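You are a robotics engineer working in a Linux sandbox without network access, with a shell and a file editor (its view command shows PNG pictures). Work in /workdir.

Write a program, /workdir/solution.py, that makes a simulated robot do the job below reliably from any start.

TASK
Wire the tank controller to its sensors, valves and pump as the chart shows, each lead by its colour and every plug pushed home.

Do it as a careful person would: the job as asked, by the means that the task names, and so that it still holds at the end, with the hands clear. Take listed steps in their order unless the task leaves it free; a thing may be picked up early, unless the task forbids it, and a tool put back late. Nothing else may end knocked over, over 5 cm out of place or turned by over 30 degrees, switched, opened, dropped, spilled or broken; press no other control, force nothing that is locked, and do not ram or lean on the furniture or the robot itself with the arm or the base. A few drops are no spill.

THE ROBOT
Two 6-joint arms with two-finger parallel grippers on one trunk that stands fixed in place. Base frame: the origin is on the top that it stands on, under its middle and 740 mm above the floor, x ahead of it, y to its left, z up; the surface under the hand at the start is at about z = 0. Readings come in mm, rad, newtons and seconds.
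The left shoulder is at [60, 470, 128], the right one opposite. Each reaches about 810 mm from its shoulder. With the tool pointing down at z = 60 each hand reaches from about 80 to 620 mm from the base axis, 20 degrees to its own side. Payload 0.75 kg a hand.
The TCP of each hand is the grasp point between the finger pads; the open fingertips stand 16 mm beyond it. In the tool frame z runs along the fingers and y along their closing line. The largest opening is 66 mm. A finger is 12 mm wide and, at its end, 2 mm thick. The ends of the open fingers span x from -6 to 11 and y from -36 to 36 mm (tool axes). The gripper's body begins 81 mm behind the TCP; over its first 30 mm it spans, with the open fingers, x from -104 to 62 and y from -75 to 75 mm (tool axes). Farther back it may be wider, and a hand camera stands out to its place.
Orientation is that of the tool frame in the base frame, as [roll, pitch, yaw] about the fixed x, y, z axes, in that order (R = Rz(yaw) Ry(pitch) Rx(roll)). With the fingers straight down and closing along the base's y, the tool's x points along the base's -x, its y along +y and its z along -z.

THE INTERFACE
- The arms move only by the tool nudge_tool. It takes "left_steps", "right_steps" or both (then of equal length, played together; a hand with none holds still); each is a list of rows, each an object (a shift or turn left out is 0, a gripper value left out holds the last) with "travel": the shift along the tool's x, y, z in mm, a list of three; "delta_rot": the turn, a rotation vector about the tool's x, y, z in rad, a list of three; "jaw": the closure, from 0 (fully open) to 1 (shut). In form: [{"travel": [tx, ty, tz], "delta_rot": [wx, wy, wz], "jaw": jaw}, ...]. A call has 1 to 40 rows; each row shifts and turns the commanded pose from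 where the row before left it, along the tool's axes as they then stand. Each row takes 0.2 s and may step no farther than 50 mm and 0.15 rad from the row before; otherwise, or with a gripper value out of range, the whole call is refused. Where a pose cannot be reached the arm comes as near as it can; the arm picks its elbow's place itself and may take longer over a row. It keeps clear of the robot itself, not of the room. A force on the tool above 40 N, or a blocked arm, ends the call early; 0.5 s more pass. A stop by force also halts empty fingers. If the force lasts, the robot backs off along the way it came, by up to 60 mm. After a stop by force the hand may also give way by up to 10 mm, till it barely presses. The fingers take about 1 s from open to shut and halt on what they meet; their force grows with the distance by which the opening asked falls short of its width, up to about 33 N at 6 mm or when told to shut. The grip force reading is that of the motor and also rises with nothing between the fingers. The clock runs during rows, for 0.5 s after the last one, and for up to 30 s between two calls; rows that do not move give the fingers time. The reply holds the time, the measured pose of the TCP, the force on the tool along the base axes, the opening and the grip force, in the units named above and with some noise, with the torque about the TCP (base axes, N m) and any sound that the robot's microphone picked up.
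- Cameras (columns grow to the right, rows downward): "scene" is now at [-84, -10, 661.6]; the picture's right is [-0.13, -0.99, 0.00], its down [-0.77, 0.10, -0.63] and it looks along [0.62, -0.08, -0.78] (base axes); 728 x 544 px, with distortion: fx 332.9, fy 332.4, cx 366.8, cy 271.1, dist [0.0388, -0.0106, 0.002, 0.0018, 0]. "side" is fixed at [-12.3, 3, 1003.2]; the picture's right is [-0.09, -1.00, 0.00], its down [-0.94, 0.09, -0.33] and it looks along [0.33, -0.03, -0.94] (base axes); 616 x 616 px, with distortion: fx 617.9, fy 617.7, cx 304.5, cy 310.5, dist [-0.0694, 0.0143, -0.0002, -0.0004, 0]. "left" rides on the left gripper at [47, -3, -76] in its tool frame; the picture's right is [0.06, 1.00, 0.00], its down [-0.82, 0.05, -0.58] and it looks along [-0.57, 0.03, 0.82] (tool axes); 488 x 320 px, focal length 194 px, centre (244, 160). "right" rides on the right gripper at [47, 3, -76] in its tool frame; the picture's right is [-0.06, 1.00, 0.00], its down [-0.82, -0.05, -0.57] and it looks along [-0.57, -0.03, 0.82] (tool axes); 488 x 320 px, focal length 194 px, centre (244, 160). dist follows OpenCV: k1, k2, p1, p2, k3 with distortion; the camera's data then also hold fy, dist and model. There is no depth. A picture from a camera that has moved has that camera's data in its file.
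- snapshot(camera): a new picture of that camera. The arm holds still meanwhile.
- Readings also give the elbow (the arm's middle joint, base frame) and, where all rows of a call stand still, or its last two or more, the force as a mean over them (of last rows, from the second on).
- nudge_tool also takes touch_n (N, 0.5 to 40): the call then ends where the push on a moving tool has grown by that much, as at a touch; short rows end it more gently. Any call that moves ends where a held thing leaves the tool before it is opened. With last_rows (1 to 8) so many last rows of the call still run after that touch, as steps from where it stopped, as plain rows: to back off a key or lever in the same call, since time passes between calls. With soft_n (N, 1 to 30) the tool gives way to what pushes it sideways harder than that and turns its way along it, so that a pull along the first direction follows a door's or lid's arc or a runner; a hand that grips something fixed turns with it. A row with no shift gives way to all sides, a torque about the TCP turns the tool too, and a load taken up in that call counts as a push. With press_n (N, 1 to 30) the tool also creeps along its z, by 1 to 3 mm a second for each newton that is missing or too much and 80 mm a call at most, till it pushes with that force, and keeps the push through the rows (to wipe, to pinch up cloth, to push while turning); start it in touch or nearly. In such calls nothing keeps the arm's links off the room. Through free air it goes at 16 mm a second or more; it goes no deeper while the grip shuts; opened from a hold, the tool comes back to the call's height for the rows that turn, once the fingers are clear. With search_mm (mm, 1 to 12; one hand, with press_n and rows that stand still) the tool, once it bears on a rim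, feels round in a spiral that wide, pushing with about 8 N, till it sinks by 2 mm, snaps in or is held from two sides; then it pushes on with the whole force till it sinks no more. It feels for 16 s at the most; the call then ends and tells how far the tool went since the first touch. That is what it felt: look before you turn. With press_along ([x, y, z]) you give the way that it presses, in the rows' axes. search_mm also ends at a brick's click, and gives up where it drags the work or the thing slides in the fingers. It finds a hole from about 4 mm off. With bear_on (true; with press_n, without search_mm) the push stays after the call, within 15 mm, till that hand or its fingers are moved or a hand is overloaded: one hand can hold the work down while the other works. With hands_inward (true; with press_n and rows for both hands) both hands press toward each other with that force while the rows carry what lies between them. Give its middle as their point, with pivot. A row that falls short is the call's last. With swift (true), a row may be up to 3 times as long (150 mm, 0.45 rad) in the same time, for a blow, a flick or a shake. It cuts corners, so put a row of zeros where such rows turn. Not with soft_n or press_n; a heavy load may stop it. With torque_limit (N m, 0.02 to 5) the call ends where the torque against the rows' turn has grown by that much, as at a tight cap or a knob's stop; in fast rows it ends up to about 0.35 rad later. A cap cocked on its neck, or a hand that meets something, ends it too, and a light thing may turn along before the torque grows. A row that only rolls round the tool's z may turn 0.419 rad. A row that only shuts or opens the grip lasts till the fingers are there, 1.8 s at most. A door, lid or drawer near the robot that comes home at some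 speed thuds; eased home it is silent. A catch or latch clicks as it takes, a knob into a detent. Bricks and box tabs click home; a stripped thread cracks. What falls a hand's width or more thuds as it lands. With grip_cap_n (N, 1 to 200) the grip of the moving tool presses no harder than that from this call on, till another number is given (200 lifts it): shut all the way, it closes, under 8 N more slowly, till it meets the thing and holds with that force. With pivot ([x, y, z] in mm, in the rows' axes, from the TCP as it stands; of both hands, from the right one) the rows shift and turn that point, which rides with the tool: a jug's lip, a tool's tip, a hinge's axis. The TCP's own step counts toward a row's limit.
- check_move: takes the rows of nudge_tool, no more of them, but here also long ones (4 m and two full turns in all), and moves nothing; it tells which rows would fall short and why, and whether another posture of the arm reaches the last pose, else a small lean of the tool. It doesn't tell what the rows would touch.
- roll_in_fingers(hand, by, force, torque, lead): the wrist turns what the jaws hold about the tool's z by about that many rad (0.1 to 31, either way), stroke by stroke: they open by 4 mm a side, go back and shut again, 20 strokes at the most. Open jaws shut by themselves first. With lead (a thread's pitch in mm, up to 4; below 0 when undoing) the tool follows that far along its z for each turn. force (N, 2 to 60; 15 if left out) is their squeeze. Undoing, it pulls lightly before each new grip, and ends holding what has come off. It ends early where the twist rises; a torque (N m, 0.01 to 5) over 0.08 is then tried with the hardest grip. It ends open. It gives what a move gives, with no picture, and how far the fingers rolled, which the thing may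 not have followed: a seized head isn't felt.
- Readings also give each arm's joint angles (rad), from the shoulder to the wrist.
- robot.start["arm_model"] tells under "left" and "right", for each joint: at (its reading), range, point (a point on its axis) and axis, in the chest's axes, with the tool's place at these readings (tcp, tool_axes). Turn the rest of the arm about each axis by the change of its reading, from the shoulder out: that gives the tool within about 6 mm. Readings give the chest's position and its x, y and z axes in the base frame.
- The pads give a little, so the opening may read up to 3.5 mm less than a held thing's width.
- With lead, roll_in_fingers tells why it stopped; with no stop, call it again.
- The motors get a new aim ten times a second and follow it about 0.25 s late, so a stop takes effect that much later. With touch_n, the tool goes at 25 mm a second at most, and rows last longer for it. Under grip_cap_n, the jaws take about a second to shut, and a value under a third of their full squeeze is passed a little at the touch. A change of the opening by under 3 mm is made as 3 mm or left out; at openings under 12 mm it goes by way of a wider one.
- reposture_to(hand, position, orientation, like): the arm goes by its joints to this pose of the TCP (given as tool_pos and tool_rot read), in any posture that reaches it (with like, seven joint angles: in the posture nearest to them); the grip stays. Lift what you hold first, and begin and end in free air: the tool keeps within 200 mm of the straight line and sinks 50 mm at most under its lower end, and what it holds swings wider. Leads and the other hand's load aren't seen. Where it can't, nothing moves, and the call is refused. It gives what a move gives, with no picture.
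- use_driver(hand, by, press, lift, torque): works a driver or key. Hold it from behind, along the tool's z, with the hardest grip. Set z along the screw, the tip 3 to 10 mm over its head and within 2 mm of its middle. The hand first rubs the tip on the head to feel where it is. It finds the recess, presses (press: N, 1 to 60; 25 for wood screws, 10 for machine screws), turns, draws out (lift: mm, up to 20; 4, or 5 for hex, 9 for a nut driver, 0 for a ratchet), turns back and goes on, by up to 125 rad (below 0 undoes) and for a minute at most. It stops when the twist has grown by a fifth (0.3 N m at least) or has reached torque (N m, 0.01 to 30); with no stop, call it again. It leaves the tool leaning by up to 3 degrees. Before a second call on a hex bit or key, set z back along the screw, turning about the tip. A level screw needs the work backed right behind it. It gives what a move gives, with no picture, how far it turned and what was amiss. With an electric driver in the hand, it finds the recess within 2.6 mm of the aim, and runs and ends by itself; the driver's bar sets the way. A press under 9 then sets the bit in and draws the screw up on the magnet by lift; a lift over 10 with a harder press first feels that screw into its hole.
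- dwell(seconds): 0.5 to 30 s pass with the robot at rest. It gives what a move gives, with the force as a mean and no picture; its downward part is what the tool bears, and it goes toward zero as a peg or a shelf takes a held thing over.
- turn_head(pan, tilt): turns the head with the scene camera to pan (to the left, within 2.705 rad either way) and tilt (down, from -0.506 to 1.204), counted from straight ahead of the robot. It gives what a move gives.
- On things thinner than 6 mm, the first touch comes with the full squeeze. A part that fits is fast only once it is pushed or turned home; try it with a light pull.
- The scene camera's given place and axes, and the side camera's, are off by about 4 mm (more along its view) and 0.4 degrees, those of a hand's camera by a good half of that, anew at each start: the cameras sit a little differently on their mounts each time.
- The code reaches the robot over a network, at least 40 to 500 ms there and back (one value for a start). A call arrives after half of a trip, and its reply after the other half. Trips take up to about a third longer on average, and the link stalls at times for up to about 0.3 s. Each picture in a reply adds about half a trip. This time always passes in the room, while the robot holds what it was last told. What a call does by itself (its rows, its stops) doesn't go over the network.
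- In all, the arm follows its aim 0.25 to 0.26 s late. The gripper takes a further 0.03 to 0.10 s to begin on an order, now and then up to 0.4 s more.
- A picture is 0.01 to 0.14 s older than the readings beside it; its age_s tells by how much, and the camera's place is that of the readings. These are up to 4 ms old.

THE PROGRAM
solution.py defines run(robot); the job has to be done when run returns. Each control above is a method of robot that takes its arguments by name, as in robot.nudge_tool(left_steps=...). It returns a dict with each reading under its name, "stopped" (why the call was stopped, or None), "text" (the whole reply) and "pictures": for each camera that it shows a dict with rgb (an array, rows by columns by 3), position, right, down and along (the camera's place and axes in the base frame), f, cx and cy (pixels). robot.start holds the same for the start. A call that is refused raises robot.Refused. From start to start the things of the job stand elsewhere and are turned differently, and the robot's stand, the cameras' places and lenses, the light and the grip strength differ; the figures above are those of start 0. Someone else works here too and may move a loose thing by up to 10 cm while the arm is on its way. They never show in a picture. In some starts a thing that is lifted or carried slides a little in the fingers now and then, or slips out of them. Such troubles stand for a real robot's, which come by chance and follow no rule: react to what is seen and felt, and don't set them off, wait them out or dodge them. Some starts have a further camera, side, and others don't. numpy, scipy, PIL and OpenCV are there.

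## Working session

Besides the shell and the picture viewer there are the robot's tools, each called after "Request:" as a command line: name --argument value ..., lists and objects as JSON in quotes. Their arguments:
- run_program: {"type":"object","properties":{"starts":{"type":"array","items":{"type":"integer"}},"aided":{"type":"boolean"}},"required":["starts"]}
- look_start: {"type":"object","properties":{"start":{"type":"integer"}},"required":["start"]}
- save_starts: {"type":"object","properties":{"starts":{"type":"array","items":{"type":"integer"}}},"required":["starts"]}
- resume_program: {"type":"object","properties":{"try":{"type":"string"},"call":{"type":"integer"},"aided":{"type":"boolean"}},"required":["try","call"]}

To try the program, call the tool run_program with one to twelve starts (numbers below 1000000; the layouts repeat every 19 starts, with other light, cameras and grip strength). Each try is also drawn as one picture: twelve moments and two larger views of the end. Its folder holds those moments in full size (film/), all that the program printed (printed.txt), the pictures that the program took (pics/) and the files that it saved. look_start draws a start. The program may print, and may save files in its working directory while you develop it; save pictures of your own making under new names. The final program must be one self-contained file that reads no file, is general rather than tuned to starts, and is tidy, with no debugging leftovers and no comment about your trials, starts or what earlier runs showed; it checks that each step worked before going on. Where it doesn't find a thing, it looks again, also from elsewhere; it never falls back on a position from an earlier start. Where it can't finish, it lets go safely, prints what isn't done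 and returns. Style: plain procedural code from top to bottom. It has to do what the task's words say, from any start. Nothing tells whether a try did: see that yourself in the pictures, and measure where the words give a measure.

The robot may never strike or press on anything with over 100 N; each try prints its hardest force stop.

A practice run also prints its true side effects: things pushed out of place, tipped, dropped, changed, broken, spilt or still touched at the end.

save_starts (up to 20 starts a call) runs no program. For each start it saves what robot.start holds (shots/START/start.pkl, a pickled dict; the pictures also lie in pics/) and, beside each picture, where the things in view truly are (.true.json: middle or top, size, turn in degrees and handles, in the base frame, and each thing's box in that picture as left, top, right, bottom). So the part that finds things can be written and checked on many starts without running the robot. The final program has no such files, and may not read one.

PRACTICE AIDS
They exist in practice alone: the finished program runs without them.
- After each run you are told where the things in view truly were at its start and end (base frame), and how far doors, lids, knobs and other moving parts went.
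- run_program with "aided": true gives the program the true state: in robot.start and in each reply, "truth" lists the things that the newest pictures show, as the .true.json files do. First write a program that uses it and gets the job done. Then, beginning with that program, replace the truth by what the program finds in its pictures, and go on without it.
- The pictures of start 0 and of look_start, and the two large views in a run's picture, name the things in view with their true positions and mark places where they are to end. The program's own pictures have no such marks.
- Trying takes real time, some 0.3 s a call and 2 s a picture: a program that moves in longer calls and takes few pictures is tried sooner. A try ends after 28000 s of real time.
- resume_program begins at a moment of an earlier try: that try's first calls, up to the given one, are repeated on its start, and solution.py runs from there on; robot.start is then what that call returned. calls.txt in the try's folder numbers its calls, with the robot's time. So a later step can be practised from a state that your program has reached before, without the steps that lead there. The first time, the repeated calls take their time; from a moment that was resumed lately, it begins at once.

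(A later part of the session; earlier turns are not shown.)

Request:
run_program --starts '[109,110,111,112,114,115,116]'

```text
start 109: the program ran to its end; ended at 667 s after 402 calls; force stops 0; side effects: none; picture: runs/041_start109/film.png
truly, at the start (base frame, mm): blue lead middle [236.0, 143.0, 4.0]; blue plug middle [262.0, 386.0, 7.0], turned 173.0 degrees; blue plug middle [216.0, -100.0, 7.0], turned 160.0 degrees; yellow lead middle [222.0, 43.0, 3.0]; yellow plug middle [204.0, 289.0, 7.0], turned 171.0 degrees; yellow plug middle [254.0, -202.0, 7.0], turned -174.0 degrees; green lead middle [307.0, 45.0, 3.0]; green plug middle [311.0, 292.0, 7.0], turned 174.0 degrees; green plug middle [304.0, -201.0, 7.0], turned 171.0 degrees; red lead middle [326.0, -26.0, 3.0]; red plug middle [335.0, 221.0, 7.0], turned 166.0 degrees; red plug middle [318.0, -273.0, 7.0], turned 172.0 degrees; white lead middle [374.0, -38.0, 3.0]; white plug middle [389.0, 208.0, 7.0], turned 171.0 degrees; white plug middle [358.0, -285.0, 7.0], turned 168.0 degrees; wiring chart middle [634.0, 20.0, 187.0], turned -90.0 degrees
truly, at the end (base frame, mm): blue lead middle [294.0, 210.0, 17.0]; blue plug middle [405.0, 350.0, 40.0], turned -146.0 degrees; blue plug middle [406.0, 76.0, 40.0], turned 142.0 degrees; yellow lead middle [289.0, 103.0, 18.0]; yellow plug middle [406.0, 230.0, 40.0], turned 71.0 degrees; yellow plug middle [406.0, -16.0, 40.0], turned -103.0 degrees; green lead middle [299.0, -29.0, 16.0]; green plug middle [405.0, 122.0, 39.0], turned -59.0 degrees; green plug middle [406.0, -170.0, 40.0], turned -84.0 degrees; red lead middle [300.0, -124.0, 16.0]; red plug middle [406.0, 30.0, 40.0], turned -89.0 degrees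; red plug middle [405.0, -270.0, 40.0], turned -110.0 degrees; white lead middle [302.0, -219.0, 19.0]; white plug middle [406.0, -62.0, 40.0], turned -84.0 degrees; white plug middle [406.0, -370.0, 40.0], turned -110.0 degrees; rail stops carton middle [590.0, -636.0, 23.0], turned -87.0 degrees
All leads are wired and pushed home.

start 110: the program ran to its end; ended at 634 s after 391 calls; force stops 0; side effects: none; picture: runs/041_start110/film.png
truly, at the start (base frame, mm): blue lead middle [206.0, 58.0, 3.0]; blue plug middle [172.0, 303.0, 7.0], turned 174.0 degrees; blue plug middle [240.0, -186.0, 8.0], turned -83.0 degrees; yellow lead middle [240.0, -52.0, 3.0]; yellow plug middle [271.0, 193.0, 7.0], turned 170.0 degrees; yellow plug middle [209.0, -297.0, 7.0], turned 168.0 degrees; green lead middle [328.0, 179.0, 3.0]; green plug middle [373.0, 422.0, 7.0], turned 163.0 degrees; green plug middle [284.0, -64.0, 7.0], turned 163.0 degrees; red lead middle [316.0, -45.0, 3.0]; red plug middle [319.0, 202.0, 8.0], turned -92.0 degrees; red plug middle [313.0, -292.0, 7.0], turned 16.0 degrees; white lead middle [375.0, 41.0, 3.0]; white plug middle [388.0, 287.0, 7.0], turned 172.0 degrees; white plug middle [362.0, -206.0, 7.0], turned 169.0 degrees; wiring chart middle [635.0, 20.0, 187.0], turned -90.0 degrees
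truly, at the end (base frame, mm): blue lead middle [296.0, 212.0, 18.0]; blue plug middle [406.0, 350.0, 40.0], turned -90.0 degrees; blue plug middle [406.0, 76.0, 40.0], turned -90.0 degrees; yellow lead middle [304.0, 109.0, 19.0]; yellow plug middle [406.0, 230.0, 40.0], turned 86.0 degrees; yellow plug middle [405.0, -16.0, 40.0], turned 83.0 degrees; green lead middle [297.0, -17.0, 18.0]; green plug middle [406.0, 122.0, 40.0], turned -89.0 degrees; green plug middle [405.0, -169.0, 40.0], turned -97.0 degrees; red lead middle [301.0, -120.0, 17.0]; red plug middle [406.0, 30.0, 40.0], turned -90.0 degrees; red plug middle [406.0, -270.0, 40.0], turned 98.0 degrees; white lead middle [301.0, -219.0, 17.0]; white plug middle [406.0, -62.0, 39.0], turned -86.0 degrees; white plug middle [405.0, -370.0, 39.0], turned 169.0 degrees; rail stops carton middle [590.0, -636.0, 23.0], turned -87.0 degrees
All leads are wired and pushed home.

start 111: the program ran to its end; ended at 602 s after 369 calls; force stops 0; side effects: none; picture: runs/041_start111/film.png
truly, at the start (base frame, mm): blue lead middle [148.0, 28.0, 3.0]; blue plug middle [153.0, 275.0, 7.0], turned 172.0 degrees; blue plug middle [142.0, -219.0, 7.0], turned 172.0 degrees; yellow lead middle [236.0, -32.0, 4.0]; yellow plug middle [331.0, 190.0, 7.0], turned -36.0 degrees; yellow plug middle [218.0, -272.0, 7.0], turned -175.0 degrees; green lead middle [209.0, 88.0, 3.0]; green plug middle [233.0, 334.0, 7.0], turned 173.0 degrees; green plug middle [185.0, -157.0, 7.0], turned 169.0 degrees; red lead middle [274.0, -3.0, 3.0]; red plug middle [271.0, 244.0, 7.0], turned 158.0 degrees; red plug middle [285.0, -250.0, 7.0], turned 169.0 degrees; white lead middle [293.0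, 99.0, 3.0]; white plug middle [285.0, 346.0, 7.0], turned 172.0 degrees; white plug middle [297.0, -148.0, 7.0], turned 165.0 degrees; wiring chart middle [582.0, 61.0, 187.0], turned -91.0 degrees
truly, at the end (base frame, mm): blue lead middle [244.0, 260.0, 18.0]; blue plug middle [356.0, 400.0, 40.0], turned 88.0 degrees; blue plug middle [356.0, 126.0, 40.0], turned 66.0 degrees; yellow lead middle [270.0, 112.0, 22.0]; yellow plug middle [356.0, 280.0, 40.0], turned -89.0 degrees; yellow plug middle [356.0, 34.0, 40.0], turned -90.0 degrees; green lead middle [248.0, 23.0, 18.0]; green plug middle [356.0, 172.0, 40.0], turned -86.0 degrees; green plug middle [355.0, -120.0, 40.0], turned -60.0 degrees; red lead middle [287.0, -104.0, 16.0]; red plug middle [356.0, 80.0, 40.0], turned -89.0 degrees; red plug middle [356.0, -220.0, 40.0], turned -98.0 degrees; white lead middle [255.0, -160.0, 15.0]; white plug middle [356.0, -12.0, 40.0], turned -90.0 degrees; white plug middle [355.0, -320.0, 39.0], turned 168.0 degrees; rail stops carton middle [540.0, -586.0, 23.0], turned -87.0 degrees
All leads are wired and pushed home.

start 112: the program ran to its end; ended at 697 s after 438 calls; force stops 1, the hardest at 43 N; side effects: none; picture: runs/041_start112/film.png
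truly, at the start (base frame, mm): blue lead middle [211.0, 93.0, 3.0]; blue plug middle [211.0, 339.0, 7.0], turned 164.0 degrees; blue plug middle [223.0, -152.0, 7.0], turned 149.0 degrees; yellow lead middle [213.0, 75.0, 4.0]; yellow plug middle [249.0, 319.0, 7.0], turned 170.0 degrees; yellow plug middle [181.0, -169.0, 7.0], turned 171.0 degrees; green lead middle [306.0, 119.0, 4.0]; green plug middle [314.0, 364.0, 7.0], turned 127.0 degrees; green plug middle [304.0, -126.0, 7.0], turned -179.0 degrees; red lead middle [286.0, 20.0, 4.0]; red plug middle [325.0, 264.0, 7.0], turned -13.0 degrees; red plug middle [259.0, -224.0, 7.0], turned 176.0 degrees; white lead middle [363.0, 76.0, 3.0]; white plug middle [366.0, 323.0, 7.0], turned 174.0 degrees; white plug middle [360.0, -171.0, 7.0], turned 172.0 degrees; wiring chart middle [635.0, 70.0, 187.0], turned -90.0 degrees
truly, at the end (base frame, mm): blue lead middle [294.0, 260.0, 19.0]; blue plug middle [406.0, 400.0, 40.0], turned 61.0 degrees; blue plug middle [406.0, 126.0, 40.0], turned -86.0 degrees; yellow lead middle [290.0, 153.0, 19.0]; yellow plug middle [406.0, 280.0, 40.0], turned -88.0 degrees; yellow plug middle [405.0, 34.0, 41.0], turned -75.0 degrees; green lead middle [307.0, 6.0, 19.0]; green plug middle [406.0, 172.0, 40.0], turned -95.0 degrees; green plug middle [406.0, -121.0, 40.0], turned 68.0 degrees; red lead middle [303.0, -57.0, 19.0]; red plug middle [406.0, 80.0, 40.0], turned -85.0 degrees; red plug middle [406.0, -220.0, 40.0], turned -93.0 degrees; white lead middle [302.0, -178.0, 18.0]; white plug middle [405.0, -13.0, 40.0], turned -86.0 degrees; white plug middle [405.0, -320.0, 40.0], turned 115.0 degrees; rail stops carton middle [590.0, -586.0, 23.0], turned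 -87.0 degrees
All leads are wired and pushed home.

start 114: the program ran to its end; ended at 539 s after 370 calls; force stops 0; side effects: none; picture: runs/041_start114/film.png
truly, at the start (base frame, mm): blue lead middle [187.0, -55.0, 3.0]; blue plug middle [149.0, 188.0, 7.0], turned -178.0 degrees; blue plug middle [226.0, -299.0, 7.0], turned -177.0 degrees; yellow lead middle [309.0, -96.0, 4.0]; yellow plug middle [255.0, 143.0, 7.0], turned -173.0 degrees; yellow plug middle [375.0, -331.0, 7.0], turned -173.0 degrees; green lead middle [283.0, 17.0, 4.0]; green plug middle [278.0, 261.0, 7.0], turned -176.0 degrees; green plug middle [296.0, -226.0, 7.0], turned -174.0 degrees; red lead middle [335.0, -108.0, 3.0]; red plug middle [348.0, 136.0, 7.0], turned 170.0 degrees; red plug middle [333.0, -349.0, 7.0], turned -171.0 degrees; white lead middle [372.0, 38.0, 3.0]; white plug middle [377.0, 284.0, 7.0], turned 169.0 degrees; white plug middle [393.0, -206.0, 7.0], turned -176.0 degrees; wiring chart middle [634.0, -30.0, 187.0], turned -90.0 degrees
truly, at the end (base frame, mm): blue lead middle [294.0, 160.0, 18.0]; blue plug middle [406.0, 300.0, 40.0], turned -84.0 degrees; blue plug middle [406.0, 26.0, 40.0], turned 71.0 degrees; yellow lead middle [324.0, 4.0, 21.0]; yellow plug middle [406.0, 179.0, 40.0], turned 89.0 degrees; yellow plug middle [406.0, -66.0, 40.0], turned -89.0 degrees; green lead middle [311.0, -72.0, 20.0]; green plug middle [406.0, 72.0, 40.0], turned -173.0 degrees; green plug middle [406.0, -220.0, 40.0], turned 90.0 degrees; red lead middle [337.0, -158.0, 27.0]; red plug middle [405.0, -320.0, 40.0], turned 89.0 degrees; red plug middle [406.0, -20.0, 40.0], turned 93.0 degrees; white lead middle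 [307.0, -265.0, 17.0]; white plug middle [406.0, -112.0, 39.0], turned -60.0 degrees; white plug middle [406.0, -420.0, 40.0], turned 91.0 degrees
All leads are wired and pushed home.

start 115: the program ran to its end; ended at 508 s after 325 calls; force stops 0; side effects: none; picture: runs/041_start115/film.png
truly, at the start (base frame, mm): blue lead middle [211.0, -119.0, 3.0]; blue plug middle [194.0, 127.0, 7.0], turned 177.0 degrees; blue plug middle [227.0, -366.0, 7.0], turned 177.0 degrees; yellow lead middle [269.0, -231.0, 3.0]; yellow plug middle [269.0, 16.0, 7.0], turned 173.0 degrees; yellow plug middle [268.0, -478.0, 7.0], turned 173.0 degrees; green lead middle [382.0, 33.0, 3.0]; green plug middle [383.0, 280.0, 7.0], turned 174.0 degrees; green plug middle [381.0, -214.0, 7.0], turned 172.0 degrees; red lead middle [293.0, -51.0, 3.0]; red plug middle [277.0, 196.0, 7.0], turned 172.0 degrees; red plug middle [308.0, -297.0, 7.0], turned 178.0 degrees; white lead middle [349.0, -69.0, 3.0]; white plug middle [331.0, 177.0, 7.0], turned 179.0 degrees; white plug middle [367.0, -315.0, 7.0], turned 176.0 degrees; wiring chart middle [635.0, -90.0, 187.0], turned -90.0 degrees
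truly, at the end (base frame, mm): blue lead middle [294.0, 110.0, 18.0]; blue plug middle [406.0, 250.0, 40.0], turned -85.0 degrees; blue plug middle [406.0, -24.0, 40.0], turned -93.0 degrees; yellow lead middle [289.0, 5.0, 18.0]; yellow plug middle [406.0, 130.0, 39.0], turned 11.0 degrees; yellow plug middle [406.0, -116.0, 40.0], turned -88.0 degrees; green lead middle [298.0, -127.0, 18.0]; green plug middle [406.0, 22.0, 40.0], turned -88.0 degrees; green plug middle [405.0, -270.0, 40.0], turned 88.0 degrees; red lead middle [299.0, -222.0, 19.0]; red plug middle [405.0, -70.0, 41.0], turned -96.0 degrees; red plug middle [405.0, -370.0, 40.0], turned -49.0 degrees; white lead middle [302.0, -321.0, 17.0]; white plug middle [406.0, -162.0, 40.0], turned -89.0 degrees; white plug middle [406.0, -470.0, 40.0], turned -114.0 degrees; tie mounts carton middle [590.0, 583.0, 15.0], turned -86.0 degrees
All leads are wired and pushed home.

start 116: the program ran to its end; ended at 533 s after 347 calls; force stops 0; side effects: none; picture: runs/041_start116/film.png
truly, at the start (base frame, mm): blue lead middle [142.0, -79.0, 3.0]; blue plug middle [125.0, 167.0, 7.0], turned 177.0 degrees; blue plug middle [159.0, -325.0, 7.0], turned 178.0 degrees; yellow lead middle [167.0, 17.0, 3.0]; yellow plug middle [131.0, 261.0, 7.0], turned -178.0 degrees; yellow plug middle [203.0, -227.0, 7.0], turned -178.0 degrees; green lead middle [244.0, -41.0, 3.0]; green plug middle [252.0, 206.0, 7.0], turned 173.0 degrees; green plug middle [237.0, -287.0, 7.0], turned 170.0 degrees; red lead middle [340.0, -67.0, 3.0]; red plug middle [341.0, 180.0, 7.0], turned 166.0 degrees; red plug middle [338.0, -314.0, 7.0], turned 173.0 degrees; white lead middle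 [294.0, 25.0, 3.0]; white plug middle [266.0, 270.0, 7.0], turned -179.0 degrees; white plug middle [280.0, -219.0, 7.0], turned 149.0 degrees; wiring chart middle [584.0, -30.0, 187.0], turned -90.0 degrees
truly, at the end (base frame, mm): blue lead middle [244.0, 160.0, 18.0]; blue plug middle [356.0, 300.0, 40.0], turned 87.0 degrees; blue plug middle [356.0, 26.0, 40.0], turned 96.0 degrees; yellow lead middle [240.0, 52.0, 18.0]; yellow plug middle [356.0, 180.0, 39.0], turned 58.0 degrees; yellow plug middle [356.0, -66.0, 40.0], turned 91.0 degrees; green lead middle [296.0, -62.0, 26.0]; green plug middle [356.0, -220.0, 40.0], turned 90.0 degrees; green plug middle [355.0, 71.0, 40.0], turned -89.0 degrees; red lead middle [260.0, -189.0, 14.0]; red plug middle [356.0, -20.0, 40.0], turned -85.0 degrees; red plug middle [356.0, -320.0, 40.0], turned -148.0 degrees; white lead middle [253.0, -266.0, 17.0]; white plug middle [356.0, -112.0, 40.0], turned -82.0 degrees; white plug middle [356.0, -420.0, 40.0], turned 98.0 degrees; tie mounts carton middle [540.0, 633.0, 15.0], turned -86.0 degrees
All leads are wired and pushed home.
```

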